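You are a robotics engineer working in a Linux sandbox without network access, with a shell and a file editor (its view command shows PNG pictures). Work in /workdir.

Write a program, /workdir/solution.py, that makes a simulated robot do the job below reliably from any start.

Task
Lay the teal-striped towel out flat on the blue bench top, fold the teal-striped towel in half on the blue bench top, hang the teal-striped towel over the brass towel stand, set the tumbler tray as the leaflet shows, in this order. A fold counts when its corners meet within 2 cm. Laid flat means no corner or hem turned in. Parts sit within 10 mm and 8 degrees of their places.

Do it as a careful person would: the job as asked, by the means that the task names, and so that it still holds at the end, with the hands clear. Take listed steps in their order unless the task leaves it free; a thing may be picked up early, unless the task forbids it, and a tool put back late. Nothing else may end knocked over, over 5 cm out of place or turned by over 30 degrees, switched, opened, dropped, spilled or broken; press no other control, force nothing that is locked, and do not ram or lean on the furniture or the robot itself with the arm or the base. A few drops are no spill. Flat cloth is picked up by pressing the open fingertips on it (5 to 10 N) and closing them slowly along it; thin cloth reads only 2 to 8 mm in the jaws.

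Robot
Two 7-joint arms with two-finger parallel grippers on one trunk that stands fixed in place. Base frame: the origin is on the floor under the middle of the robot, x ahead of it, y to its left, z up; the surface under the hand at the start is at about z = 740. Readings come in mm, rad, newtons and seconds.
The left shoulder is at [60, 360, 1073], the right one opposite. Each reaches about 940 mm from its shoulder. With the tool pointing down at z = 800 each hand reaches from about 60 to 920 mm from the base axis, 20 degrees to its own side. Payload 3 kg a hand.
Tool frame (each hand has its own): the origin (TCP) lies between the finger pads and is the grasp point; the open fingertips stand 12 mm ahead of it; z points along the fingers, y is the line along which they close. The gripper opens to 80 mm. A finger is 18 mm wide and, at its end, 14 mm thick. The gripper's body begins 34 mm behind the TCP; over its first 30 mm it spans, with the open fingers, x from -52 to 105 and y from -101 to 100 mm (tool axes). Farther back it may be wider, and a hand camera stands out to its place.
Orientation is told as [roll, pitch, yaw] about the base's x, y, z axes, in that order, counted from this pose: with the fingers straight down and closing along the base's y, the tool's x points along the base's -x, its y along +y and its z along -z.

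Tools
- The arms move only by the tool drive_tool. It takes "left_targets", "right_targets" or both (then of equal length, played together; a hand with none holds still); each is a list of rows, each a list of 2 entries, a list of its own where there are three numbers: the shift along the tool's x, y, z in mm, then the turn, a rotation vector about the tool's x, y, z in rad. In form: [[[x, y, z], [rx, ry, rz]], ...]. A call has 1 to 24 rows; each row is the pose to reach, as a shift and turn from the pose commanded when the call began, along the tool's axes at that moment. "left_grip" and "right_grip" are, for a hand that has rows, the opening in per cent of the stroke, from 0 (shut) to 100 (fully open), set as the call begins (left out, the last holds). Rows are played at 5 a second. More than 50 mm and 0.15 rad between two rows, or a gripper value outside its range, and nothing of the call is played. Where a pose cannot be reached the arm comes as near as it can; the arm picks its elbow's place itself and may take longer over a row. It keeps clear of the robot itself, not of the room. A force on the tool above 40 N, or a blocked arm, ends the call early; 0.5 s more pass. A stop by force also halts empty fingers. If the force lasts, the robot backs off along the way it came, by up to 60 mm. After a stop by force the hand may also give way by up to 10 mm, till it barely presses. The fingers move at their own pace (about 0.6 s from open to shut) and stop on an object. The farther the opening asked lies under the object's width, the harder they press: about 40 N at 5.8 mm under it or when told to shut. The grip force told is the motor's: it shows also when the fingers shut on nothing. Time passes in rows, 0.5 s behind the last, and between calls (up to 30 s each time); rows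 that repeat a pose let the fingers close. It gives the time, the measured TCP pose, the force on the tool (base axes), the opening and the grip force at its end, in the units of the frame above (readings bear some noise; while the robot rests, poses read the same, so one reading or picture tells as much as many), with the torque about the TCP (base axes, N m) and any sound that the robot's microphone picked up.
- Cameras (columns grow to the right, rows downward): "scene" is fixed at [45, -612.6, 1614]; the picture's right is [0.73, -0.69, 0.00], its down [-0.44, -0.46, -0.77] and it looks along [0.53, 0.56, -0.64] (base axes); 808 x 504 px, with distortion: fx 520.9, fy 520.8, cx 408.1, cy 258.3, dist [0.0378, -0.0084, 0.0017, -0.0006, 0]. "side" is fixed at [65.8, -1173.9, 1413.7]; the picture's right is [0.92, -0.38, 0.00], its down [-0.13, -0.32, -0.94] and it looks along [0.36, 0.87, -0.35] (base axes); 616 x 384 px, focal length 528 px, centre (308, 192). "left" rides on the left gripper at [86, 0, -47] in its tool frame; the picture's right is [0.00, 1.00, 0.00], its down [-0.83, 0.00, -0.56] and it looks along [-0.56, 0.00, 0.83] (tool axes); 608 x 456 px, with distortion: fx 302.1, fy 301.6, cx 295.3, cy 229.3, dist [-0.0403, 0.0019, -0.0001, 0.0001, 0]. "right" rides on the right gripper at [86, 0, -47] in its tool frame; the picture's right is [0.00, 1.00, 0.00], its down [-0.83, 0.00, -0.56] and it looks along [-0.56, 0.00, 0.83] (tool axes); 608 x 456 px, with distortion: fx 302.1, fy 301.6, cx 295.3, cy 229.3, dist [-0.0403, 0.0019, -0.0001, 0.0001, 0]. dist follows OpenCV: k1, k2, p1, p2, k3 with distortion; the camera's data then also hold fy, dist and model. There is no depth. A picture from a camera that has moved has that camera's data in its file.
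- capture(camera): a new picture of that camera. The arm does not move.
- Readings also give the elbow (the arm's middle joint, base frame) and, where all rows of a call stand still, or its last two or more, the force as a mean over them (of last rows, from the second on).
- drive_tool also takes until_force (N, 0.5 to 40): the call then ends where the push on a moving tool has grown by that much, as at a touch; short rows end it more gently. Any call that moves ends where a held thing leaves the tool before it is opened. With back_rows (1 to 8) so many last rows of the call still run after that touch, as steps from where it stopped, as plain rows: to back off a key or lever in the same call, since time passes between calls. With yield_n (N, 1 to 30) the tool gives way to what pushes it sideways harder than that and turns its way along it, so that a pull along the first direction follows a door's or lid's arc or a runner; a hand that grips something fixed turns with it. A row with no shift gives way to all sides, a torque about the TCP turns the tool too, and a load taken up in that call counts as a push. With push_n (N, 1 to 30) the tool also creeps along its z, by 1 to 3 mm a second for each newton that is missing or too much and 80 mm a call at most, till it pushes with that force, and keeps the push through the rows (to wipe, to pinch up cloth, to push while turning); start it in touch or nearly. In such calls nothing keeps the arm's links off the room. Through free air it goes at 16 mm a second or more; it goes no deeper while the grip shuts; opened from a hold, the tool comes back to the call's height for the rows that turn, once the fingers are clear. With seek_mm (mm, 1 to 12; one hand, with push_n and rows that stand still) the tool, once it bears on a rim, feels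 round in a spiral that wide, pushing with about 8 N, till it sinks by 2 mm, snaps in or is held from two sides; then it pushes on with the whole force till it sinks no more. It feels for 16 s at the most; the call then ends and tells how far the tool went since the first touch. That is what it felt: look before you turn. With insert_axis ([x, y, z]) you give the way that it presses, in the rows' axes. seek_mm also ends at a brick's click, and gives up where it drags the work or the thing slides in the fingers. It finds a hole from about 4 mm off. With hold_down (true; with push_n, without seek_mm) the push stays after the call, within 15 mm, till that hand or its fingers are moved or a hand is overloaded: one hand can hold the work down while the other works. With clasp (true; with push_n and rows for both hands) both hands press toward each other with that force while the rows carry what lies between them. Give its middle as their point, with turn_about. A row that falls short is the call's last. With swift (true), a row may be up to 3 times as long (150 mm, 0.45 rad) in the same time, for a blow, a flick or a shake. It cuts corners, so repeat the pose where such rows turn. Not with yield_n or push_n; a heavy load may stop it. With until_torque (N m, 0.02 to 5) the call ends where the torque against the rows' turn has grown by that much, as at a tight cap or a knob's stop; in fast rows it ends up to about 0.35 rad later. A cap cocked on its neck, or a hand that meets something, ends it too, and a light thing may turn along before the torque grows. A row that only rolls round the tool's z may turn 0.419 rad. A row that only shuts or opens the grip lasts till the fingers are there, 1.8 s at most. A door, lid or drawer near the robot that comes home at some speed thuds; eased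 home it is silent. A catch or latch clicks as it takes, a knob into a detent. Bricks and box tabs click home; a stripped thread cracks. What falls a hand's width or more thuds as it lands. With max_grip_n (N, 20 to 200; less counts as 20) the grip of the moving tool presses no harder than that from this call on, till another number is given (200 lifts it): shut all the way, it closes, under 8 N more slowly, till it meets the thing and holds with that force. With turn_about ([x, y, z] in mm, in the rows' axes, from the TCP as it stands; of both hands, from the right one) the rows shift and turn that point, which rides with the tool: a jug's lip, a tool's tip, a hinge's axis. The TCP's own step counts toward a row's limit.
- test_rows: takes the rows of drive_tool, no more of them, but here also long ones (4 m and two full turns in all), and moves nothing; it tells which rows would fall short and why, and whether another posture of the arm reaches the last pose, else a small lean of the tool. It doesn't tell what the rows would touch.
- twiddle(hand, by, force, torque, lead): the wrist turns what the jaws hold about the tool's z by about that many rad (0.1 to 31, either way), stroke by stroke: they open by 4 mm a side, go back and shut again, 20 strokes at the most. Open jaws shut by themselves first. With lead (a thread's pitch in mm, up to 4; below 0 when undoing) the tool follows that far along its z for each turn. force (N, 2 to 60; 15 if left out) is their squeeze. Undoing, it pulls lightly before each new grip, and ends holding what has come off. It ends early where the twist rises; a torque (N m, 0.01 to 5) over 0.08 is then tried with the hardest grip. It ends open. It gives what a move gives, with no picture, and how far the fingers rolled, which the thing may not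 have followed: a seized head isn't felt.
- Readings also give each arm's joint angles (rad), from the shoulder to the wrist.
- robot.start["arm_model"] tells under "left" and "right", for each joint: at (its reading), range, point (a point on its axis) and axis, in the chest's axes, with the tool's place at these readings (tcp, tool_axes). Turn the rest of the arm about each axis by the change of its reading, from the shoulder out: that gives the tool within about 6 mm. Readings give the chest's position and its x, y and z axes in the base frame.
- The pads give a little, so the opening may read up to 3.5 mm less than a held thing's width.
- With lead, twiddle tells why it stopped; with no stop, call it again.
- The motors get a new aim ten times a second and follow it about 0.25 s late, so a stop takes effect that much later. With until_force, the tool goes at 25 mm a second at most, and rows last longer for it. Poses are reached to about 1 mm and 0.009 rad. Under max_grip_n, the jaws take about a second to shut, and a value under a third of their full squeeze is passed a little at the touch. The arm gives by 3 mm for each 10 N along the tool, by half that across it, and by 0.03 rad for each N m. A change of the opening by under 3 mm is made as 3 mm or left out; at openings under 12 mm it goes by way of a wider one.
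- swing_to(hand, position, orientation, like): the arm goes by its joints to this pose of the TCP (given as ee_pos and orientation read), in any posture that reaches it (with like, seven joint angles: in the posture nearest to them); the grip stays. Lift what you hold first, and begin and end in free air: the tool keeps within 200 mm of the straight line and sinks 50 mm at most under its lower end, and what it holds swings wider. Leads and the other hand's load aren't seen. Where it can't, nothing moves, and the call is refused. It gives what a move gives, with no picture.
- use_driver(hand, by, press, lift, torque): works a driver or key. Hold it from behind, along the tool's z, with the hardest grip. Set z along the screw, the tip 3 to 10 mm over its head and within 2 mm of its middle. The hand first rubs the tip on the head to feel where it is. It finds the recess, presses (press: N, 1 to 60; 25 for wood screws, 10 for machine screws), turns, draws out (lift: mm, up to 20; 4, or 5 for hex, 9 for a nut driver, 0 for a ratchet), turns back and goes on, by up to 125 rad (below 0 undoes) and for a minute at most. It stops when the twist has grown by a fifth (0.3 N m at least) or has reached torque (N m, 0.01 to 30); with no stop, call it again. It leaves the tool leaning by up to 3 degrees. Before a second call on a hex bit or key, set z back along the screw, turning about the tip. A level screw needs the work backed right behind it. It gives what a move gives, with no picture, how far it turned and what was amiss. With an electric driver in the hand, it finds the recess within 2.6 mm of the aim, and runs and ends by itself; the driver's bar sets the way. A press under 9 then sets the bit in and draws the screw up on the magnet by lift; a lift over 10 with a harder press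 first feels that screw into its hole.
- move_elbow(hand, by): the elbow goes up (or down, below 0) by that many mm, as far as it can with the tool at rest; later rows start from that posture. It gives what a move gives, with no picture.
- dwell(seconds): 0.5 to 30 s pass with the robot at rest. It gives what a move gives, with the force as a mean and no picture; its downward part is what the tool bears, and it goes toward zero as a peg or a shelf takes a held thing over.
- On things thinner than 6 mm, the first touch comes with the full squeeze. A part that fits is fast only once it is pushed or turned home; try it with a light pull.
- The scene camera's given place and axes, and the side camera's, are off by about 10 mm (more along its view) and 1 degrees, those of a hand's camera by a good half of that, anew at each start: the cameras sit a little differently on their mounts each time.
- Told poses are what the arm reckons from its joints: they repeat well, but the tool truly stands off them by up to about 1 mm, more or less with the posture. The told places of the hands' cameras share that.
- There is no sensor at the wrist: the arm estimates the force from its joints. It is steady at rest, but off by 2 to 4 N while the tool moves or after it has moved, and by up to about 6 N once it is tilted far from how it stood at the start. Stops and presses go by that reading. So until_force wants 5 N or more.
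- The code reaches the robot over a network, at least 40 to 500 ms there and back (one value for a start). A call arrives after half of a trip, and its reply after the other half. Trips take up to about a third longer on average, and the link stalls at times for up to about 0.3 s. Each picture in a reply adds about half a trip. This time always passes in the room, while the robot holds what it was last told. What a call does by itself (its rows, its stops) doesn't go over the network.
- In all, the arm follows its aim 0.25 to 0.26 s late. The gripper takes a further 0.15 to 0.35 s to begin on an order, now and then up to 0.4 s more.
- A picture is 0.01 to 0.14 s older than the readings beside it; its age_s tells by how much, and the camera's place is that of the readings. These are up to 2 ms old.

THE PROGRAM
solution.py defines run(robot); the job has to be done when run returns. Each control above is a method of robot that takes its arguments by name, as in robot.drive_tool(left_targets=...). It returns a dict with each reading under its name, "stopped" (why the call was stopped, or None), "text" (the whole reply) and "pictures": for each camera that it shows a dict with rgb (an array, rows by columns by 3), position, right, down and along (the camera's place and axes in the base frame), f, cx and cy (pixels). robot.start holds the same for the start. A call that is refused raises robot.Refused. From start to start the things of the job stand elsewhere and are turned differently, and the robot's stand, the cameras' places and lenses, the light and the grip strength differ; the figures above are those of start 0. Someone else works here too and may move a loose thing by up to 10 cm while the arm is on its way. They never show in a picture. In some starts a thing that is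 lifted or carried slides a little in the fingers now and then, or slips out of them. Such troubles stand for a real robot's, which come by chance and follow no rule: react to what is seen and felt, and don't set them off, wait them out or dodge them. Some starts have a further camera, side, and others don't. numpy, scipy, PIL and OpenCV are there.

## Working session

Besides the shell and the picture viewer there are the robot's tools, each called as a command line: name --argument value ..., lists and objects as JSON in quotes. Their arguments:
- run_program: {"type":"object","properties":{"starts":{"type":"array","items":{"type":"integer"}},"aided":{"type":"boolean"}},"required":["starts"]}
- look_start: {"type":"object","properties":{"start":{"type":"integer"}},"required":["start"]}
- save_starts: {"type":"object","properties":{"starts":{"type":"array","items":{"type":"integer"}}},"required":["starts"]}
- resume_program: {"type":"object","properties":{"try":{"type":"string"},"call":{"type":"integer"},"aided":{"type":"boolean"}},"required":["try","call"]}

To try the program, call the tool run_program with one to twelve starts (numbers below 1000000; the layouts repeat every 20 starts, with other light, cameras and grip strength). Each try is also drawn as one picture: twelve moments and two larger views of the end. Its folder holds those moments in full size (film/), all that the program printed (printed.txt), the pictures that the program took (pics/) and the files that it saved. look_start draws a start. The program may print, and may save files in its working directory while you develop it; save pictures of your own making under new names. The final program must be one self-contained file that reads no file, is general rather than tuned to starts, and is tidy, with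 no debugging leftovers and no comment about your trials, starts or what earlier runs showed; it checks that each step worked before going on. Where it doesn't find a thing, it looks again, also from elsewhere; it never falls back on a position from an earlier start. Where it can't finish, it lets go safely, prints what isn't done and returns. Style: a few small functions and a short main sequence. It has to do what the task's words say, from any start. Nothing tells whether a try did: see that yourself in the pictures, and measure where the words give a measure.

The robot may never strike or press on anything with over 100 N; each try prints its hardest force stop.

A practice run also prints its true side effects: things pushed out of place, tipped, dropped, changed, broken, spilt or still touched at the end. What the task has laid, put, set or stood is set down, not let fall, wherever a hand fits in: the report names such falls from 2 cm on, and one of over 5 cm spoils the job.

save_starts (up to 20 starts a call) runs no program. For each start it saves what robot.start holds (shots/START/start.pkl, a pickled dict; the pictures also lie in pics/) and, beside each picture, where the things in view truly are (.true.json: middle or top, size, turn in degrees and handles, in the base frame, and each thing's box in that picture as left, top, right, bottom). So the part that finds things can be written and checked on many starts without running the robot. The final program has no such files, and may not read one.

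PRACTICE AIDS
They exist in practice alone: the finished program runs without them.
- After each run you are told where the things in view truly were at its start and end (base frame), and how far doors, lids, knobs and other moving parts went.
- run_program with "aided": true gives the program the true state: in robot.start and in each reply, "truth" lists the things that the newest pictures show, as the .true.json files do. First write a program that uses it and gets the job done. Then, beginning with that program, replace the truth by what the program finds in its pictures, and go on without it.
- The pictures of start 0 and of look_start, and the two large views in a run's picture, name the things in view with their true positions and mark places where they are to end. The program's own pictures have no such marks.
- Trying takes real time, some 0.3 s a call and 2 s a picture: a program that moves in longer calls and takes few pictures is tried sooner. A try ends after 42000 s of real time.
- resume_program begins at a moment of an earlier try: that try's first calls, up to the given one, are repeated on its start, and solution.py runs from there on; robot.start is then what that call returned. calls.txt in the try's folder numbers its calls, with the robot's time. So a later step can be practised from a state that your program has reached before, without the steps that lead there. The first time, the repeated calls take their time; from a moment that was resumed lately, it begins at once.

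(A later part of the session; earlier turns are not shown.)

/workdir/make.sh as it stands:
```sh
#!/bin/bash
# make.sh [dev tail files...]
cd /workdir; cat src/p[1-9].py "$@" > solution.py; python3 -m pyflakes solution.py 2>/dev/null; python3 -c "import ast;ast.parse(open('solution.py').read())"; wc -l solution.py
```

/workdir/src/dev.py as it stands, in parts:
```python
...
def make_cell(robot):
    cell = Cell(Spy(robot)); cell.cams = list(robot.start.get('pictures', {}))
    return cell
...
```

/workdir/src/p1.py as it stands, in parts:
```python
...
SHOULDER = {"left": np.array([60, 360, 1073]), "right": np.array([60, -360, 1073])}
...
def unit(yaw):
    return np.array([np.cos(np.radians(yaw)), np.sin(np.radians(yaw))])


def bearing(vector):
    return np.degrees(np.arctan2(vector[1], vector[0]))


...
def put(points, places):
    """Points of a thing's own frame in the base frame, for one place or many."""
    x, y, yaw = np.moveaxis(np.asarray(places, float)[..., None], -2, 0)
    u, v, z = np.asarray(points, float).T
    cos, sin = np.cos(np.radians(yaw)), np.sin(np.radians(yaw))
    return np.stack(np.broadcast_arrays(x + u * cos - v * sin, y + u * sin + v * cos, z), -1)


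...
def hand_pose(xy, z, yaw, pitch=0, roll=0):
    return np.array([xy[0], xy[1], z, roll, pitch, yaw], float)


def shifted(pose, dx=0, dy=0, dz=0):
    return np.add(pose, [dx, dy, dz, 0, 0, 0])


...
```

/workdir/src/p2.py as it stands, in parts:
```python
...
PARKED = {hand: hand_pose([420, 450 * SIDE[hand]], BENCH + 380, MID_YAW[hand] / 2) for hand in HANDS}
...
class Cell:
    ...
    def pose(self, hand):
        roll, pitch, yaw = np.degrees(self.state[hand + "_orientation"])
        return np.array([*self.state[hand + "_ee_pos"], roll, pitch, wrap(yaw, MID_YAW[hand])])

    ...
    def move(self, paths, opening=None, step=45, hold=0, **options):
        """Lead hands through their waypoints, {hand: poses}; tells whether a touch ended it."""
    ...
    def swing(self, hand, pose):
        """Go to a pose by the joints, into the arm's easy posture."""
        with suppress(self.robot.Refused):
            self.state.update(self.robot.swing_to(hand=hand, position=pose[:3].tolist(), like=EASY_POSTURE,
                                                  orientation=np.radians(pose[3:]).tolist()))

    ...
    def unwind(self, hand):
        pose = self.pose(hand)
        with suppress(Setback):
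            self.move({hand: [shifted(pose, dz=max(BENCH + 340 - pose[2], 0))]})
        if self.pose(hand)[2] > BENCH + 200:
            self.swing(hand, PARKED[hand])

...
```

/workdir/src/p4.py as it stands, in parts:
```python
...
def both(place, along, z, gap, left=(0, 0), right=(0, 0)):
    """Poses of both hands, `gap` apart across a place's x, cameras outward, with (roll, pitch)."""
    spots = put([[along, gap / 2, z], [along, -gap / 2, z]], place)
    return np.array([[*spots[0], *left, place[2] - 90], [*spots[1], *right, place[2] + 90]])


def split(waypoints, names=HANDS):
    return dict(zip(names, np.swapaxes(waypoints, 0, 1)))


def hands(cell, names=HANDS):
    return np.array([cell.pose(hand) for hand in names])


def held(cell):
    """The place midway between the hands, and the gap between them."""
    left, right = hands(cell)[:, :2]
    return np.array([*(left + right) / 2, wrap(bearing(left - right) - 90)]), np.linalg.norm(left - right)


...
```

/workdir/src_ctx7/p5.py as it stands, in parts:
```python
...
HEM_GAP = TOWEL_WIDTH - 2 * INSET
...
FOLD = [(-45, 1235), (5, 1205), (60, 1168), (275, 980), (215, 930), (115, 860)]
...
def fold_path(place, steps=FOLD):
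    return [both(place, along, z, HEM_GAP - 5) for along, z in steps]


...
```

```bash
cd /workdir && cat src/p6.py src/p7.py src/dev.py src/t.py src/layouts.py lg.sh
```

```text
# ------------------------------------------------------------ setting the tray

HOVER = BENCH + 180                        # the hand looks at a thing from this height
MAT_REACH, MAT_LEAN = 72, 43               # from the fingers to a held mat's lower edge; its lean
GLASS_GRIP, GLASS_PITCH = 63, 15           # the grip's distance from a glass's mouth; the hand's lean
YAWS = sorted(range(-60, 151, 15), key=lambda yaw: abs(yaw - 30))


def glance(cell, xy, distance, yaw):
    """The right camera's slanted view of a spot, if possible along a yaw."""
    ways = [[viewpoint(xy, distance + extra, other, 25, 10)]
            for extra in (0, 120) for other in sorted(YAWS, key=lambda other: abs(other - yaw))]
    cell.go("right", ways, 80, "look at the bench", enough=25)
    return cell.look("right")


def find(cell, name, models, span, taken=()):
    """Look for a thing from one side after another, until a look agrees with its noted place or
    with the look before, and note it anew. Gives the number of the model that fits, and the view."""
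    spots, earlier = bench_spots(cell), [cell.places[name]] * len(models)
    spots = spots[np.linalg.norm(spots - cell.places[name][:2], axis=1) < span]
    for spot in taken:
        spots = spots[np.linalg.norm(spots - spot, axis=1) > MAT_RADIUS + 10]
    for look, yaw in enumerate(np.roll([30, 105, -45, 75], -cell.setbacks)):
        view = glance(cell, cell.places[name], 180 + span + 30 * look, yaw)
        matches = [search([view], model, spots, range(0, 360, 15))[0] for model in models]
        fits = [fit - np.linalg.norm(place[:2] - other[:2]) / 50 for (place, fit), other in zip(matches, earlier)]
        if max(fits) > 0.48:
            cell.note(name, matches[np.argmax(fits)].place)
            return np.argmax(fits), view
        earlier = [match.place if match.score > 0.5 else other for match, other in zip(matches, earlier)]
    raise Setback("the %s was not found" % name)


def hover_over(cell, poses, opening, name):
    """Bring the hand over the first of the poses that it can go down to; gives that and the view."""
    ways = [[shifted(pose, dz=HOVER - pose[2]), pose] for pose in poses]
    return cell.go("right", ways, opening, "take the " + name, [name], 10)[-1], cell.look("right")


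def pick_up(cell, name, pose, width, rise=50):
    cell.move({"right": [shifted(pose, dz=40)]})
    if cell.move({"right": [pose]}, step=4, until_force=8):
        cell.move({"right": [shifted(cell.pose("right"), dz=1.5)]})
    cell.grip("right", 0, max_grip_n=30)
    if abs(cell.width("right") - width) > 4:
        raise Setback("the fingers missed the " + name)
    cell.load = name
    cell.bodies.pop(name, None)
    cell.move({"right": [shifted(pose, dz=rise)]}, step=20)


def set_down(cell, poses, opening):
    """Carry the load to the first of the poses that has room, and lower it until it touches."""
    name = cell.load
    ways = [[shifted(pose, dz=45), pose] for pose in poses]
    pose = cell.go("right", ways, opening, "set the %s down" % name, ["tray"], 10)[-1]
    cell.move({"right": [shifted(pose, dz=20)]}, step=15)
    if not cell.move({"right": [shifted(pose, dz=-20)]}, step=4, until_force=5):
        raise Setback("the %s did not touch down" % name)
    cell.note(name, pose[[0, 1, 5]])
    cell.load = None


def open_and_rise(cell, opening, hand="right"):
    cell.grip(hand, opening)
    pose = backed_off(cell.pose(hand), 40)
    cell.move({hand: [pose, shifted(pose, dz=40)]}, step=20)


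def ring_spot(cell, side):
    """The middle of the tray's left (1) or right (-1) ring."""
    tray = cell.places["tray"]
    return tray[:2] + side * RING_OFFSET * unit(wrap(tray[2], 90, 180))


def take_racked_mat(cell):
    """Take a mat out of the rack by its faces."""
    height = MAT_CENTRE + MAT_REACH - MAT_RADIUS
    for slot in SLOTS:
        place = np.array([*put([[0, slot, 0]], cell.places["rack"])[0, :2], cell.places["rack"][2]])
        poses = [hand_pose(place, height, wrap(place[2], middle, 180)) for middle in (20, 130)]
        pose, view = hover_over(cell, poses, 24, "rack")
        place, fit = locate([view], rim_model(), pose[[0, 1, 5]], 12, 8)
        if fit > 0.5:
            return pick_up(cell, "mat", hand_pose(place, height, place[2]), 5, HOVER - height)
    find(cell, "rack", [rack_model(SLOTS), rack_model(SLOTS[:1])], 150)
    raise Setback("the rack has been moved")


def lay_mat(cell, spot):
    """Stand the mat's edge in a ring, leaning, and let it sink flat on the opening fingers."""
    edges = [hand_pose(spot + MAT_RADIUS * unit(yaw + 90 * lean), TRAY_FLOOR + 2, yaw, 0, lean * MAT_LEAN)
             for yaw in YAWS for lean in (1, -1)]
    set_down(cell, [backed_off(edge, MAT_REACH) for edge in edges], 76)
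    cell.move({"right": [shifted(cell.pose("right"), dz=1.5)]}, 40, hold=3)
    cell.grip("right", 76)
    cell.move({"right": [backed_off(cell.pose("right"), 24)]}, step=6)
    cell.move({"right": [shifted(cell.pose("right"), dz=60)]})


def move_fallen_mat(cell, spot, taken):
    """Take a mat that lies flat by its rim, and put it in a ring."""
    try:
        find(cell, "mat", [mat_model(BENCH + 6), mat_model(MAT_TOP + 3)], 250, taken)
    except Setback:
        del cell.bodies["mat"]
        raise
    middle = cell.places["mat"][:2]
    try:
        pose, view = hover_over(cell, [hand_pose(middle, BENCH + 11, yaw) for yaw in YAWS], 80, "mat")
    except OutOfReach:
        others = cell.obstacles(["mat"])[:, :2]
        outward = sorted(map(unit, range(0, 360, 20)),
                         key=lambda way: -np.linalg.norm(others - middle - 50 * way, axis=1).min())
        return slide(cell, "right", [(middle + 24 * way, middle + 84 * way) for way in outward[:6]], 0, BENCH + 8)
    pose[:2] = max((locate([view], mat_model(z), cell.places["mat"], 15) for z in (BENCH + 6, MAT_TOP + 3)),
                   key=lambda match: match.score).place[:2]
    pick_up(cell, "mat", pose, 2 * MAT_RADIUS - 1)
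    set_down(cell, [hand_pose(spot, MAT_TOP + 9, yaw) for yaw in YAWS], 80)
    open_and_rise(cell, 80)


def mat_step(cell, side, filled):
    """Tells whether a ring has its mat; if not, does the next thing toward that."""
    view = find(cell, "tray", [tray_model()], 120)[1]
    spot = ring_spot(cell, side)
    place, fit = locate([view], mat_model(MAT_TOP), np.array([*spot, 0]), 24)
    if fit > 0.45:
        cell.bodies.pop("mat", None)
        if np.linalg.norm(spot - place[:2]) < 4.5:
            return True
        slide(cell, "right", [(place[:2], spot)], 0, MAT_TOP + 2)
    elif "mat" in cell.bodies:
        move_fallen_mat(cell, spot, [ring_spot(cell, other) for other in filled])
    else:
        take_racked_mat(cell)
        lay_mat(cell, spot)
    return False


def stand_up(cell, colour):
    """Pick up a glass that lies on its side and stand it mouth down on a free spot."""
    place = cell.places[colour]
    spot = put([[GLASS_HEIGHT / 2 - GLASS_GRIP, 0, 0]], place)[0]
    poses = [hand_pose(spot, BENCH + glass_radius(GLASS_GRIP), wrap(place[2] + turn, MID_YAW["right"]), pitch)
             for turn, pitch in ((180, 52), (0, -24))]
    pose = hover_over(cell, poses, 80, colour)[0]
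    pick_up(cell, colour, pose, 50, 150)
    pitch = pose[4] - np.sign(pose[4]) * 94
    free = lattice(cell.front + np.array([220, 140]), cell.places["tray"][1] + np.array([260, 340, 180]), YAWS[::2])
    set_down(cell, [hand_pose(place, BENCH + GLASS_GRIP, place[2], pitch) for place in free], 80)
    open_and_rise(cell, 80)


def glass_step(cell, colour, side):
    """Tells whether a glass stands on its mat; if not, does the next thing toward that."""
    find(cell, "tray", [tray_model()], 120)
    spot, floors = ring_spot(cell, side), (BENCH, MAT_TOP)
    best = find(cell, colour, [standing_model(colour, z) for z in floors] + [lying_model(colour)], 160)[0]
    if best == 2:
        return stand_up(cell, colour)
    if np.linalg.norm(cell.places[colour][:2] - spot) < 45:
        best = 1
    poses = [hand_pose(cell.places[colour], floors[best] + GLASS_GRIP, yaw, GLASS_PITCH) for yaw in YAWS]
    pose, view = hover_over(cell, poses, 80, colour)
    place, fit = locate([view], standing_model(colour, floors[best]), pose[[0, 1, 5]], 15, 16)
    if fit < 0.55:
        raise Setback("the %s glass has been moved" % colour)
    if np.linalg.norm(place[:2] - spot) < 6:
        return True
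    pick_up(cell, colour, hand_pose(place, pose[2], pose[5], GLASS_PITCH), 50)
    set_down(cell, [hand_pose(spot, MAT_TOP + GLASS_GRIP, yaw, GLASS_PITCH) for yaw in YAWS], 72)
    open_and_rise(cell, 72)
    return False


# -------------------------------------------------------------------- the job

def put_back(cell):
    """After a setback: set down what the right hand still holds, or note where it fell."""
    pose = cell.pose("right")
    cell.note(cell.load, pose[[0, 1, 5]])
    cell.load = None
    if cell.width("right") > 2:
        cell.move({"right": [shifted(pose, dz=BENCH - pose[2])]}, step=5, until_force=6)


def let_go(cell):
    with suppress(Setback):
        put_back(cell) if cell.load else lay_down(cell)
    for hand in HANDS:
        if cell.pose(hand)[2] < HOVER - 40 or hand in cell.pinching:
            with suppress(Setback):
                open_and_rise(cell, min(cell.width(hand) + 22, 80), hand)
    cell.pinching.clear()


def persist(cell, step, *args, tries=10, setbacks=5):
    """Repeat a step until it tells that its work is done."""
    reason, most = "it kept coming out wrong", cell.setbacks + setbacks
    for _ in range(tries):
        try:
            if step(cell, *args):
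                return
        except Setback as setback:
            FAILED(cell, setback)
            reason, cell.setbacks = setback, cell.setbacks + 1
            let_go(cell)
            if cell.setbacks >= most:
                break
    raise Setback(reason)


def towel_steps(cell):
    """If a later step spoils the towel's shape, all three begin anew."""
    persist(cell, flat_step, tries=20)
    CHECKPOINT(cell, "flat")
    persist(cell, fold_step, setbacks=3)
    CHECKPOINT(cell, "fold")
    persist(cell, hang_step, tries=3)
    CHECKPOINT(cell, "hang")
    return True


def set_tray(cell):
    """A mat in each ring, the green glass on the left one and the brown glass on the right."""
    persist(cell, mat_step, -1, [])
    persist(cell, mat_step, 1, [-1])
    cell.bodies["rack"] = put(rack_shape(()), cell.places["rack"])
    for colour, side in (("green", 1), ("brown", -1), ("green", 1)):
        persist(cell, glass_step, colour, side)


def run(robot):
    cell = Cell(robot)
    to_do = ["lay the towel flat, fold it and hang it", "set the tumbler tray"]
    try:
        persist(cell, survey)
        CHECKPOINT(cell, "survey")
        persist(cell, towel_steps, tries=3, setbacks=30)
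        to_do.pop(0)
        cell.park("left")
        set_tray(cell)
        to_do.pop(0)
        if not hangs(cell):
            to_do.append("hang the towel")
            raise Setback("it has slid off the rail")
        print("The job is done.")
    except Setback as reason:
        let_go(cell)
        print("Not done: %s (%s)." % ("; ".join(to_do), reason))


# ---- dev
import time, pickle, traceback
np.set_printoptions(precision=0, suppress=True, linewidth=200)
LOG = open('log.txt', 'w')
def say(cell, *a):
    print('[%5.1f]' % cell.state['time_s'], *a, file=LOG, flush=True)
def tell(cell, *a):
    say(cell, *a); print('[%5.1f]' % cell.state['time_s'], *a)
DEBUG = say
def truth(cell, rep):
    for t in rep.get('truth') or []:
        if 'own_corners' in t: say(cell, 'TRUTH', t['own_corners'], t['lies_open'], t['top_z'])
def snap(cell, *cams):
    for c in cams:
        if c == 'side' and 'side' not in cell.cams: c = 'scene'
        truth(cell, cell.robot.capture(camera=c))
def traced(name, before=(), after=(), show=True):
    f = globals()[name]
    def g(cell, *a, **k):
        snap(cell, *before); t = time.process_time()
        r = f(cell, *a, **k)
        if show: say(cell, name, *[x for x in a if isinstance(x, str)], '' if r is None or isinstance(r, (View, dict)) else r, 'L', cell.pose('left'), cell.width('left'), 'R', cell.pose('right'), cell.width('right'), 'cpu %.1f' % (time.process_time() - t))
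        snap(cell, *[a[0] if c == 'hand' else c for c in after])
        return r
    globals()[name] = g
_locate = locate
def locate(views, model, guess, span, turn=0):
    m = _locate(views, model, guess, span, turn); print('    locate', model.material, np.array(guess), span, '->', np.array2string(m.place, precision=1), '%.2f' % m.score, file=LOG, flush=True); return m
def dump(cell, tag, **extra):
    pickle.dump(dict(mounts=cell.mounts, tints=cell.tints, places=cell.places, bodies=cell.bodies, front=cell.front, towel=cell.towel, shapes=cell.shapes, **extra), open(tag + '.pkl', 'wb'))
    say(cell, 'CHECKPOINT', tag)
class Spy:
    def __init__(self, robot): self._r = robot; self.start = robot.start; self.Refused = robot.Refused
    def __getattr__(self, n):
        f = getattr(self._r, n)
        def g(**k):
            r = f(**k)
            if n == 'test_rows' and 'short' in r['text']: print('    no reach:', r['text'][:260].replace('\n', ' '), file=LOG, flush=True)
            if n == 'drive_tool' and (r['stopped'] or 'sound' in r['text'].lower() or 'heard' in r['text'].lower()): print('    [%.1f] stop/sound:' % r['time_s'], r['stopped'], [l for l in r['text'].split('\n') if 'sound' in l.lower() or 'heard' in l.lower()], file=LOG, flush=True)
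            if n in ('drive_tool', 'move_elbow', 'swing_to'):
                for h in HANDS:
                    e, t = np.array(r[h + '_elbow']) - SHOULDER[h], np.array(r[h + '_ee_pos']) - SHOULDER[h]
                    off = e[:2] @ unit(bearing(t) + 90)
                    if POSTURE[0] or abs(off) > 130 and (h + '_targets' in k or k.get('hand') == h): print('    [%.1f] posture' % r['time_s'], n[:4], h, np.array(r[h + '_ee_pos']), np.degrees(r[h + '_orientation']), 'off %.0f' % off, np.round(r[h + '_joint angles'], 1).tolist(), file=LOG, flush=True)
            if r.get('time_s', 0) > LIMIT[0]: raise RuntimeError('dev time limit')
            return r
        return g
POSTURE, LIMIT = [0], [1300]
def make_cell(robot):
    cell = Cell(Spy(robot)); cell.cams = list(robot.start.get('pictures', {}))
    return cell
def failed(cell, e):
    tb = [f.name for f in traceback.extract_tb(e.__traceback__) if f.name != 'g']
    tell(cell, 'SETBACK', str(e)[:120], '>'.join(tb[1:])); say(cell, traceback.format_exc()); snap(cell, 'side', 'left', 'right')
_search = search
def search(views, model, spots, yaws=(0,), count=1):
    m = _search(views, model, spots, yaws, count)
    if len(yaws) == 24: print('    search', model.material, '->', np.array2string(m[0].place, precision=1), '%.2f' % m[0].score, file=LOG, flush=True)
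    return m
def restore(robot, f):
    cell = make_cell(robot); d = pickle.load(open(f, 'rb')) if isinstance(f, str) else f
    for k in 'mounts tints places bodies front shapes towel'.split():
        if k in d: setattr(cell, k, d[k])
    cell.shapes.setdefault('mat', ring(MAT_RADIUS, BENCH + 6)); cell.cams = ['side']
    return cell, d
FAILED = failed
def CHECKPOINT(cell, tag):
    dump(cell, tag); snap(cell, 'side')
_init = Cell.__init__
def _spy_init(self, robot):
    _init(self, robot if isinstance(robot, Spy) else Spy(robot)); self.cams = list(robot.start.get('pictures', {}))
Cell.__init__ = _spy_init
_run = run
def run(robot):
    try: _run(robot)
    except Exception as e:
        print(traceback.format_exc(), file=LOG, flush=True); print('CRASH', repr(e)[:150], [(f.name, f.lineno) for f in traceback.extract_tb(e.__traceback__)][-4:])
def off(cell, h):
    s = cell.state; e, t = np.array(s[h + '_elbow']) - SHOULDER[h], np.array(s[h + '_ee_pos']) - SHOULDER[h]
    return '%s%4.0f %s' % (h[0], e[:2] @ unit(bearing(t) + 90), np.round(s[h + '_joint angles'], 1).tolist())
def up(cell, h):
    t = cell.state['time_s']; cell.state.update(cell.robot.move_elbow(hand=h, by=300)); return 'up %.1fs ' % (cell.state['time_s'] - t) + off(cell, h)
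def run(robot):
    cell, d = restore(robot, '/workdir/runs/049_start211/flat.pkl')
    cell.state = dict(robot.start)
    L, R = np.array([275, 40, 775, 0, 0, -3.]), np.array([515, 22, 772, 0, 10, 170.])
    for name, gw, ups in (('base+up', [0, 0, 45, -30, 0, 0], (0, 1, 2)), ('radial', [0, 0, 45, -22, -16, 0], ()), ('less', [0, 0, 45, -18, 0, 0], ()), ('high', [15, 0, 80, -25, 0, 0], ())):
        print('==', name)
        try:
            cell.move({'right': [PARKED['right']]}, 0); cell.swing('left', hand_pose([420, 100], 1080, 0))
            cell.move({'left': [shifted(L, dz=100), L]}, 0); print('pinch', off(cell, 'left'))
            cell.move({'left': [L + gw - [0, 0, 19, 0, 0, 0]]}); print('lean ', off(cell, 'left'))
            cell.move({'right': [shifted(R, dz=200), R]}); print('right', off(cell, 'left'), off(cell, 'right'))
            for i, w in enumerate(turn_path(cell, np.array([320, 165, 0.]))):
                cell.move(split([w]), step=30); print('turn', i, off(cell, 'left'), off(cell, 'right')[:5], up(cell, 'left') if i in ups else '')
            cell.move(split(fold_path(np.array([320, 165, 0.]))[1:4])); print('far  ', off(cell, 'left'), up(cell, 'left'))
        except Setback as e:
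            print(str(e)[:80], off(cell, 'left'), up(cell, 'left'))
            with suppress(Setback): cell.move({'right': [shifted(cell.pose('right'), dz=150)]})
            cell.move({'right': [PARKED['right']]}); cell.unwind('left')
LAYOUTS={0: {'front': 266, 'leaf': [[657.3, 15.4, -2.0], 217], 'stand': [507.5, 410.8, -1.1], 'tray': [405.7, -219.2, 97.6], 'rack': [556.8, -202.6, -4.2], 'green': [538.5, -311.6, 0.0], 'brown': [702.0, -356.0, 0.0]}, 1: {'front': 364, 'leaf': [[798.6, -119.4, -0.5], 212], 'stand': [609.2, 411.0, -0.4], 'tray': [478.6, -162.1, 84.7], 'rack': [718.3, -201.9, 20.0], 'green': [738.4, -303.4, 0.0], 'brown': [655.6, -332.2, 0.0]}, 2: {'front': 316, 'leaf': [[756.2, -27.0, 1.0], 210], 'stand': [559.2, 359.7, -0.2], 'tray': [424.0, -335.4, 80.0], 'rack': [686.3, -341.6, -0.5], 'green': [564.6, -385.0, 0.0], 'brown': [660.6, -439.6, 0.0]}, 3: {'front': 464, 'leaf': [[926.1, -35.0, -5.5], 215], 'stand': [709.7, 410.3, -0.2], 'tray': [546.8, -312.3, 84.7], 'rack': [828.6, -218.2, -18.3], 'green': [675.3, -286.8, 0.0], 'brown': [716.4, -383.2, 0.0]}, 4: {'front': 314, 'leaf': [[791.8, -42.9, 0.5], 220], 'stand': [559.7, 459.0, 0.3], 'tray': [429.4, -274.8, 83.6], 'rack': [601.0, -227.5, 19.0], 'green': [561.6, -377.0, 0.0], 'brown': [699.0, -377.9, 0.0]}, 5: {'front': 218, 'leaf': [[607.7, -170.1, 5.0], 222], 'stand': [457.0, 260.1, -0.6], 'tray': [321.4, -376.5, 85.3], 'rack': [450.0, -353.2, 29.3], 'green': [350.6, -560.5, 0.0], 'brown': [624.9, -445.4, 0.0]}, 6: {'front': 214, 'leaf': [[611.0, -103.8, -14.0], 225], 'stand': [457.7, 261.9, -0.6], 'tray': [328.5, -586.2, 68.7], 'rack': [395.6, -346.1, -18.3], 'green': [464.7, -537.3, 0.0], 'brown': [640.8, -543.0, 0.0]}, 7: {'front': 266, 'leaf': [[711.1, -55.2, 10.5], 217], 'stand': [506.9, 359.7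, -0.6], 'tray': [391.2, -383.2, 99.1], 'rack': [595.6, -273.5, 19.0], 'green': [521.7, -414.5, 0.0], 'brown': [711.1, -422.6, 0.0]}, 8: {'front': 216, 'leaf': [[633.0, -167.3, -5.5], 221], 'stand': [456.0, 361.1, -1.1], 'tray': [333.7, -438.9, 73.9], 'rack': [527.4, -282.7, -30.3], 'green': [466.2, -458.1, 0.0], 'brown': [600.7, -479.7, 0.0]}, 9: {'front': 216, 'leaf': [[615.2, -30.9, -0.5], 220], 'stand': [463.3, 460.2, 1.7], 'tray': [304.7, -293.5, 83.7], 'rack': [523.9, -101.5, -27.4], 'green': [437.8, -308.0, 0.0], 'brown': [630.9, -360.2, 0.0]}, 10: {'front': 216, 'leaf': [[672.5, -264.6, -6.5], 222], 'stand': [460.6, 261.7, -0.2], 'tray': [309.0, -568.0, 105.3], 'rack': [530.6, -371.5, 6.9], 'green': [522.0, -462.7, 0.0], 'brown': [567.5, -574.7, 0.0]}, 11: {'front': 216, 'leaf': [[650.9, -144.0, 9.0], 221], 'stand': [456.7, 460.8, -1.5], 'tray': [307.0, -230.4, 87.7], 'rack': [485.3, -128.8, 23.0], 'green': [518.2, -254.8, 0.0], 'brown': [500.6, -357.3, 0.0]}, 12: {'front': 316, 'leaf': [[663.2, -85.0, 4.0], 223], 'stand': [558.9, 460.3, -0.5], 'tray': [407.1, -258.2, 84.7], 'rack': [552.2, -162.3, -23.3], 'green': [589.2, -266.6, 0.0], 'brown': [685.4, -383.1, 0.0]}, 13: {'front': 368, 'leaf': [[805.0, -57.7, -11.5], 229], 'stand': [609.3, 410.7, -0.4], 'tray': [468.4, -295.9, 55.3], 'rack': [628.1, -200.0, 0.0], 'green': [650.8, -302.2, 0.0], 'brown': [692.1, -407.1, 0.0]}, 14: {'front': 366, 'leaf': [[784.3, 0.9, 7.0], 217], 'stand': [608.6, 409.6, -0.3], 'tray': [455.0, -319.1, 102.9], 'rack': [675.7, -244.0, 21.9], 'green': [611.9, -421.0, 0.0], 'brown': [726.1, -402.9, 0.0]}, 15: {'front': 316, 'leaf': [[715.5, -224.3, 0.0], 207], 'stand': [557.3, 360.0, -0.2], 'tray': [423.7, -277.2, 102.0], 'rack': [623.1, -314.1, -8.3], 'green': [563.7, -488.3, 0.0], 'brown':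 [659.4, -411.0, 0.0]}, 16: {'front': 266, 'leaf': [[705.4, 26.6, -11.0], 224], 'stand': [508.0, 410.7, -0.6], 'tray': [382.0, -366.3, 73.0], 'rack': [594.6, -194.8, -18.8], 'green': [632.1, -310.3, 0.0], 'brown': [585.0, -423.5, 0.0]}, 17: {'front': 316, 'leaf': [[716.3, 39.6, -11.5], 221], 'stand': [560.8, 456.2, 1.2], 'tray': [427.7, -151.7, 69.6], 'rack': [573.2, -201.1, -2.0], 'green': [477.3, -335.2, 0.0], 'brown': [734.6, -372.5, 0.0]}, 18: {'front': 266, 'leaf': [[685.5, -53.9, -18.0], 217], 'stand': [506.8, 411.2, -0.9], 'tray': [386.3, -281.0, 78.5], 'rack': [551.4, -215.4, -12.3], 'green': [519.2, -350.0, 0.0], 'brown': [625.6, -417.0, 0.0]}, 19: {'front': 216, 'leaf': [[657.7, -309.8, -5.5], 218], 'stand': [457.1, 310.5, -0.9], 'tray': [342.1, -442.4, 94.7], 'rack': [483.1, -307.1, -1.5], 'green': [451.1, -444.3, 0.0], 'brown': [586.3, -483.3, 0.0]}}
def layout(cell,s):
    d=LAYOUTS[s]; cell.front=d['front']; cell.shapes['leaflet']=leaflet_shape(d['leaf'][1]); cell.note('leaflet',np.array(d['leaf'][0]))
    for n in THINGS: cell.note(n,np.array(d[n]))
import re
def why(robot,cell,wps):
    poses=[np.array([cell.pose(h) for h in HANDS])]+list(wps)
    rows={h+'_targets':rows_from(cell.pose(h),np.array(wps)[:,i]) for i,h in enumerate(HANDS)}
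    try: t=robot.test_rows(**rows)['text']
    except robot.Refused as e: return 'REF '+str(e)[:80]
    if 'short' not in t: return 'ok'
    return t
def short(t):
    if t=='ok': return t
    m=re.findall(r'(left|right) hand would fall short: row ([\d]+)[^(]*\(row \d+: ([^;]*); short by ([\d.]+) mm and ([\d.]+)',t)
    return '|'.join('%s%s %s %d/%.1f'%(a[0][0],a[1],a[2].replace('the arm would meet the','').replace('at its end','').replace('(1 is at the shoulder)','').replace('joint ','j').strip()[:12],float(a[3]),float(a[4])) for a in m) or t[:200]
#!/bin/bash
# lg.sh run  -> condensed log
cut -c1-${2:-210} /workdir/runs/$1/log.txt | sed 's/cpu 0\.[0-9]//; s/  */ /g; s/; the commanded pose.*\[/ [/; s/(1 is at the shoulder)//' | grep -v '^ File\|^ [a-z_.]*(\|^ r = \|^ return\|\^\^\|~~~\|^ raise\|^$\|as much as was asked'
```

```bash
cd /workdir && ls runs | tail -30 && cat runs/052*/printed.txt && cat runs/051*/printed.txt | head -60
```

```text
046_start13
046_start17
046_start3
046_start5
046_start6
046_start9
047_start12
048_start11
048_start12
048_start13
048_start17
048_start3
048_start5
048_start6
048_start9
049_start203
049_start206
049_start207
049_start209
049_start211
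049_start212
049_start213
049_start214
049_start216
049_start217
049_start218
049_start219
050_start216
051_start211
052_start211
== base+up
pinch l  67 [0.4, 0.3, 0.4, 2.7, -0.7, 0.2, 1.5]
lean  l  98 [0.4, 0.4, 0.2, 2.8, -0.8, -0.5, 1.3]
right l  99 [0.4, 0.4, 0.2, 2.8, -0.8, -0.5, 1.3] r -44 [0.4, 0.6, 0.2, 2.1, -0.7, 0.4, -1.7]
turn 0 l  88 [0.1, 0.2, 0.3, 2.8, -1.4, -0.4, 1.8] r -49 up 0.9s l  88 [0.1, 0.2, 0.3, 2.8, -1.4, -0.4, 1.8]
an arm did not reach its pose l  57 [0.6, 0.2, -0.1, 2.7, -1.7, -0.5, 2.1] up 0.9s l  57 [0.6, 0.2, -0.1, 2.7, -1.7, -0.5, 2.1]
== radial
pinch l  66 [0.4, 0.3, 0.4, 2.7, -0.7, 0.2, 1.5]
lean  l-111 [2.0, 0.4, -0.8, 2.6, 2.5, 0.2, -1.3]
right l-111 [2.0, 0.4, -0.8, 2.6, 2.5, 0.2, -1.3] r -50 [0.4, 0.6, 0.3, 2.1, -0.7, 0.4, -1.7]
turn 0 l -35 [2.1, 0.1, -0.9, 2.7, 2.5, 0.0, -1.5] r -52 
turn 1 l-160 [0.1, -1.0, 0.5, 3.0, 0.8, 1.1, -0.4] r -25 
turn 2 l -64 [0.0, -0.9, 0.1, 2.5, 0.3, 1.6, -0.9] r -10 
turn 3 l -14 [0.1, -0.7, 0.1, 2.3, 0.0, 1.5, -1.4] r  16 
turn 4 l -41 [0.2, -1.1, 0.1, 2.5, 0.1, 1.7, -1.4] r  67 
far   l   1 [0.1, 0.1, 0.0, 2.2, 0.0, 0.8, -1.4] up 0.9s l   1 [0.1, 0.1, 0.0, 2.2, 0.0, 0.8, -1.4]
== less
pinch l  66 [0.4, 0.3, 0.4, 2.7, -0.7, 0.2, 1.4]
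lean  l  83 [0.3, 0.3, 0.4, 2.8, -0.8, -0.2, 1.4]
right l  83 [0.3, 0.3, 0.4, 2.8, -0.8, -0.2, 1.4] r -34 [0.5, 0.6, 0.2, 2.1, -0.6, 0.4, -1.8]
turn 0 l 138 [-0.8, 0.4, 1.4, 2.9, -0.9, 0.1, 1.4] r -39 
turn 1 l 246 [-1.6, 1.2, 2.2, 2.8, -0.7, 1.2, 0.8] r -18 
turn 2 l 292 [-1.5, 1.3, 2.5, 2.4, -0.6, 1.9, 0.2] r  -7 
turn 3 l 288 [-1.3, 1.3, 2.4, 2.2, -0.8, 2.1, -0.4] r  14 
turn 4 l 305 [-1.4, 1.4, 2.7, 2.4, -0.6, 2.1, -0.2] r  56 
far   l 281 [-1.2, 1.4, 1.8, 2.1, -1.4, 1.7, -0.6] up 2.5s l  43 [-0.9, 0.2, 1.1, 2.2, -0.2, 0.9, -1.3]
== high
pinch l  68 [0.4, 0.3, 0.4, 2.7, -0.7, 0.2, 1.5]
lean  l 128 [-0.3, 0.3, 0.9, 2.8, -0.7, -0.2, 1.2]
right l 128 [-0.3, 0.3, 0.9, 2.8, -0.7, -0.2, 1.2] r -18 [0.6, 0.6, 0.1, 2.1, -0.5, 0.4, -1.8]
turn 0 l 169 [-0.7, 0.4, 1.2, 2.8, -1.3, -0.0, 1.6] r -24 
an arm did not reach its pose l 168 [-0.7, 0.4, 1.2, 2.8, -1.3, -0.0, 1.6] up 0.9s l 168 [-0.7, 0.4, 1.2, 2.8, -1.3, -0.0, 1.6]
```

```bash
cd /workdir && for s in runs/049_*; do echo == $s; grep -E "^\[.*(pinch|plan_fold)" $s/log.txt | awk '/plan_fold/{print p2; print p1; print; exit} {p2=p1; p1=$0}' | sed 's/  */ /g' | cut -c1-150; done
```

```text
== runs/049_start203
[ 93.9] pinch left L [503. -97. 756. 0. -0. -3.] 4.4 R [ 420. -450. 1120. 0. 0. 33.] 79.7 cpu 0.1
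[109.9] pinch right L [502. -97. 799. -30. 0. -3.] 4.3 R [ 746. -119. 756. -0. 10. 179.] 4.4 cpu 0.2
[109.9] plan_fold [494. 114. 0.] L [502. -97. 799. -30. 0. -3.] 4.3 R [ 746. -119. 756. -0. 10. 179.] 4.4 cpu 0.0
== runs/049_start206
[212.2] pinch left L [ 256. -208. 756. 0. -0. 8.] 4.2 R [ 420. -450. 1120. 0. 0. 32.] 79.5 cpu 0.1
[227.4] pinch right L [ 256. -207. 799. -30. -0. 8.] 3.9 R [ 494. -194. 757. -0. 10. 182.] 3.9 cpu 0.1
[227.4] plan_fold [280. -34. 0.] L [ 256. -207. 799. -30. -0. 8.] 3.9 R [ 494. -194. 757. -0. 10. 182.] 3.9 cpu 0.0
== runs/049_start207
[146.8] pinch left L [ 341. -126. 756. 0. -0. 4.] 5.0 R [ 420. -450. 1120. -0. 0. 32.] 79.9 cpu 0.1
[183.0] pinch right L [ 340. -125. 799. -30. -0. 5.] 4.7 R [ 554. -159. 757. -0. 10. 151.] 2.5 cpu 0.4
[183.0] plan_fold [298. 65. 0.] L [ 340. -125. 799. -30. -0. 5.] 4.7 R [ 554. -159. 757. -0. 10. 151.] 2.5 cpu 0.0
== runs/049_start209
[147.7] pinch left L [262. 29. 756. 0. -0. 7.] 4.4 R [ 420. -450. 1120. 0. 0. 32.] 80.0 cpu 0.1
[169.3] pinch right L [262. 30. 799. -30. -0. 7.] 4.4 R [496. 49. 758. -1. 20. 190.] 4.5 cpu 0.2
[169.3] plan_fold [320. 182. 0.] L [262. 30. 799. -30. -0. 7.] 4.4 R [496. 49. 758. -1. 20. 190.] 4.5 cpu 0.4
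== runs/049_start211
[106.1] pinch left L [289. 43. 756. 0. -0. -7.] 4.1 R [ 420. -451. 1120. -0. -0. 32.] 79.9 cpu 0.1
[121.7] pinch right L [289. 43. 800. -30. 0. -6.] 3.7 R [516. 19. 757. -1. 10. 156.] 3.4 cpu 0.2
[121.7] plan_fold [320. 185. 0.] L [289. 43. 800. -30. 0. -6.] 3.7 R [516. 19. 757. -1. 10. 156.] 3.4 cpu 0.3
== runs/049_start212
[245.8] pinch left L [313. 40. 756. 0. -0. -7.] 4.0 R [ 420. -450. 1120. 0. 0. 32.] 80.0 cpu 0.1
[264.2] pinch right L [313. 40. 799. -30. 0. -7.] 4.0 R [546. 8. 757. -0. 10. 176.] 4.3 cpu 0.2
[264.2] plan_fold [344. 165. 0.] L [313. 40. 799. -30. 0. -7.] 4.0 R [546. 8. 757. -0. 10. 176.] 4.3 cpu 0.0
== runs/049_start213
[ 94.0] pinch left L [436. -40. 756. 0. 0. -3.] 4.2 R [ 420. -450. 1120. -0. 0. 32.] 80.1 cpu 0.1
[112.2] pinch right L [435. -39. 798. -30. 0. -3.] 4.2 R [677. -57. 756. -1. 0. 178.] 5.9 cpu 0.2
[112.2] plan_fold [396. 116. 0.] L [435. -39. 798. -30. 0. -3.] 4.2 R [677. -57. 756. -1. 0. 178.] 5.9 cpu 0.0
== runs/049_start214
[112.3] pinch left L [ 422. -111. 756. 0. 0. 10.] 4.3 R [ 420. -450. 1120. 0. 0. 33.] 79.9 cpu 0.1
[126.4] pinch right L [ 421. -110. 799. -30. 0. 10.] 4.0 R [ 659. -102. 757. -0. 10. 186.] 4.3 cpu 0.1
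[126.4] plan_fold [396. 117. 0.] L [ 421. -110. 799. -30. 0. 10.] 4.0 R [ 659. -102. 757. -0. 10. 186.] 4.3 cpu 0.0
== runs/049_start216
[109.2] pinch left L [333. -40. 756. -0. -0. 9.] 7.4 R [ 420. -450. 1120. -0. -0. 32.] 80.0 cpu 0.1
[124.6] pinch right L [332. -39. 799. -30. 0. 8.] 4.0 R [562. -58. 758. -0. 20. 158.] 3.7 cpu 0.2
[124.6] plan_fold [296. 75. 0.] L [332. -39. 799. -30. 0. 8.] 4.0 R [562. -58. 758. -0. 20. 158.] 3.7 cpu 0.1
== runs/049_start217
[ 78.7] pinch left L [373. -31. 756. -0. -0. -3.] 4.3 R [ 420. -450. 1120. -0. -0. 32.] 79.7 cpu 0.1
[ 91.8] pinch right L [372. -30. 797. -30. 0. -3.] 4.3 R [614. -46. 759. 0. 10. 184.] 2.7 cpu 0.1
[ 91.8] plan_fold [346. 164. 0.] L [372. -30. 797. -30. 0. -3.] 4.3 R [614. -46. 759. 0. 10. 184.] 2.7 cpu 0.0
== runs/049_start218
== runs/049_start219
[225.2] pinch left L [ 320. -148. 756. 0. -0. 11.] 4.5 R [ 420. -450. 1120. 0. -0. 32.] 79.7 cpu 0.1
[239.9] pinch right L [ 320. -147. 799. -30. 0. 11.] 4.4 R [ 546. -163. 756. -0. 10. 179.] 4.2 cpu 0.2
[239.9] plan_fold [280. 16. 0.] L [ 320. -147. 799. -30. 0. 11.] 4.4 R [ 546. -163. 756. -0. 10. 179.] 4.2 cpu 0.0
```

```bash
cd /workdir && cp -r src src_ctx8 && cat > src/t.py <<'EOF'
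import os
def off(cell, h):
    s = cell.state; e, t = np.array(s[h + '_elbow']) - SHOULDER[h], np.array(s[h + '_ee_pos']) - SHOULDER[h]
    return '%s%4.0f %s' % (h[0], e[:2] @ unit(bearing(t) + 90), np.round(s[h + '_joint angles'], 1).tolist())
def tp(cell, place, steps, xmin):
    start, end = held(cell)[0], np.array([*put([[FOLD[0][0], 0, 0]], place)[0, :2], place[2]])
    leans = hands(cell)[:, 3:5]
    waypoints = []
    for moved, turned, z, share in steps:
        middle = start + (end - start) * [moved, moved, turned]
        middle[0] = max(middle[0], xmin if z > 900 else 400)
        waypoints.append(both(middle, 0, z, HEM_GAP - 12, *leans * share))
    return waypoints + fold_path(place)[:1]
GEO = [((275,40,-3),(515,22,170,10),(320,185)), ((333,-40,9),(562,-58,158,20),(296,75)), ((256,-208,8),(494,-194,182,10),(280,-34)),
       ((262,29,7),(496,49,190,20),(320,182)), ((320,-148,11),(546,-163,179,10),(280,16)), ((503,-97,-3),(746,-119,179,10),(494,114))]
def run(robot):
    cell = make_cell(robot); print(os.getcwd())
    import re
    m = re.findall(r'start(\d+)', os.getcwd())
    k = (int(m[-1]) // 20 if m else int(robot.start['left_ee_pos'][0] * 10)) % 6
    l, r, hem = GEO[k]; hem = np.array([*hem, 0.]); print('geo', k)
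    L, R = np.array([l[0], l[1], 756 if l[0] < 400 else 820, 0, 0, l[2]], float), np.array([r[0], r[1], 820, 0, r[3], r[2]], float)
    A = ((0, 0.1, 860, 0.6), (0.1, 0.3, 1000, 0), (0.6, 0.6, 1170, 0), (1, 1, 1235, 0))
    for name, gw, steps, xmin in (('base', [0, 0, 45, -30, 0, 0], A, 430), ('shift', [8, 35, 45, -18, 0, 0], A, 430), ('fwd', [0, 0, 45, -28, 8, 0], A, 460)):
        print('==', name)
        try:
            cell.move({'right': [PARKED['right']]}, 0); cell.swing('left', hand_pose([420, 100], 1080, 0))
            cell.move({'left': [shifted(L, dz=100), L]}, 0)
            cell.move({'left': [L + gw]}); print('lean  ', off(cell, 'left'))
            cell.move({'right': [shifted(R, dz=260), R]}); print('right ', off(cell, 'left'), off(cell, 'right'))
            for i, w in enumerate(tp(cell, hem, steps, xmin)):
                cell.move(split([w]), step=30); print('turn', i, off(cell, 'left'), off(cell, 'right')[:5])
            cell.move(split(fold_path(hem)[1:4])); print('far   ', off(cell, 'left'), off(cell, 'right'))
        except Setback as e:
            print(str(e)[:80], off(cell, 'left'), cell.pose('left'), cell.pose('right'))
            with suppress(Setback): cell.move({'right': [shifted(cell.pose('right'), dz=150)]})
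            cell.move({'right': [PARKED['right']]}); cell.unwind('left')
EOF
./make.sh src/dev.py src/t.py
```

```text
1671 solution.py
```

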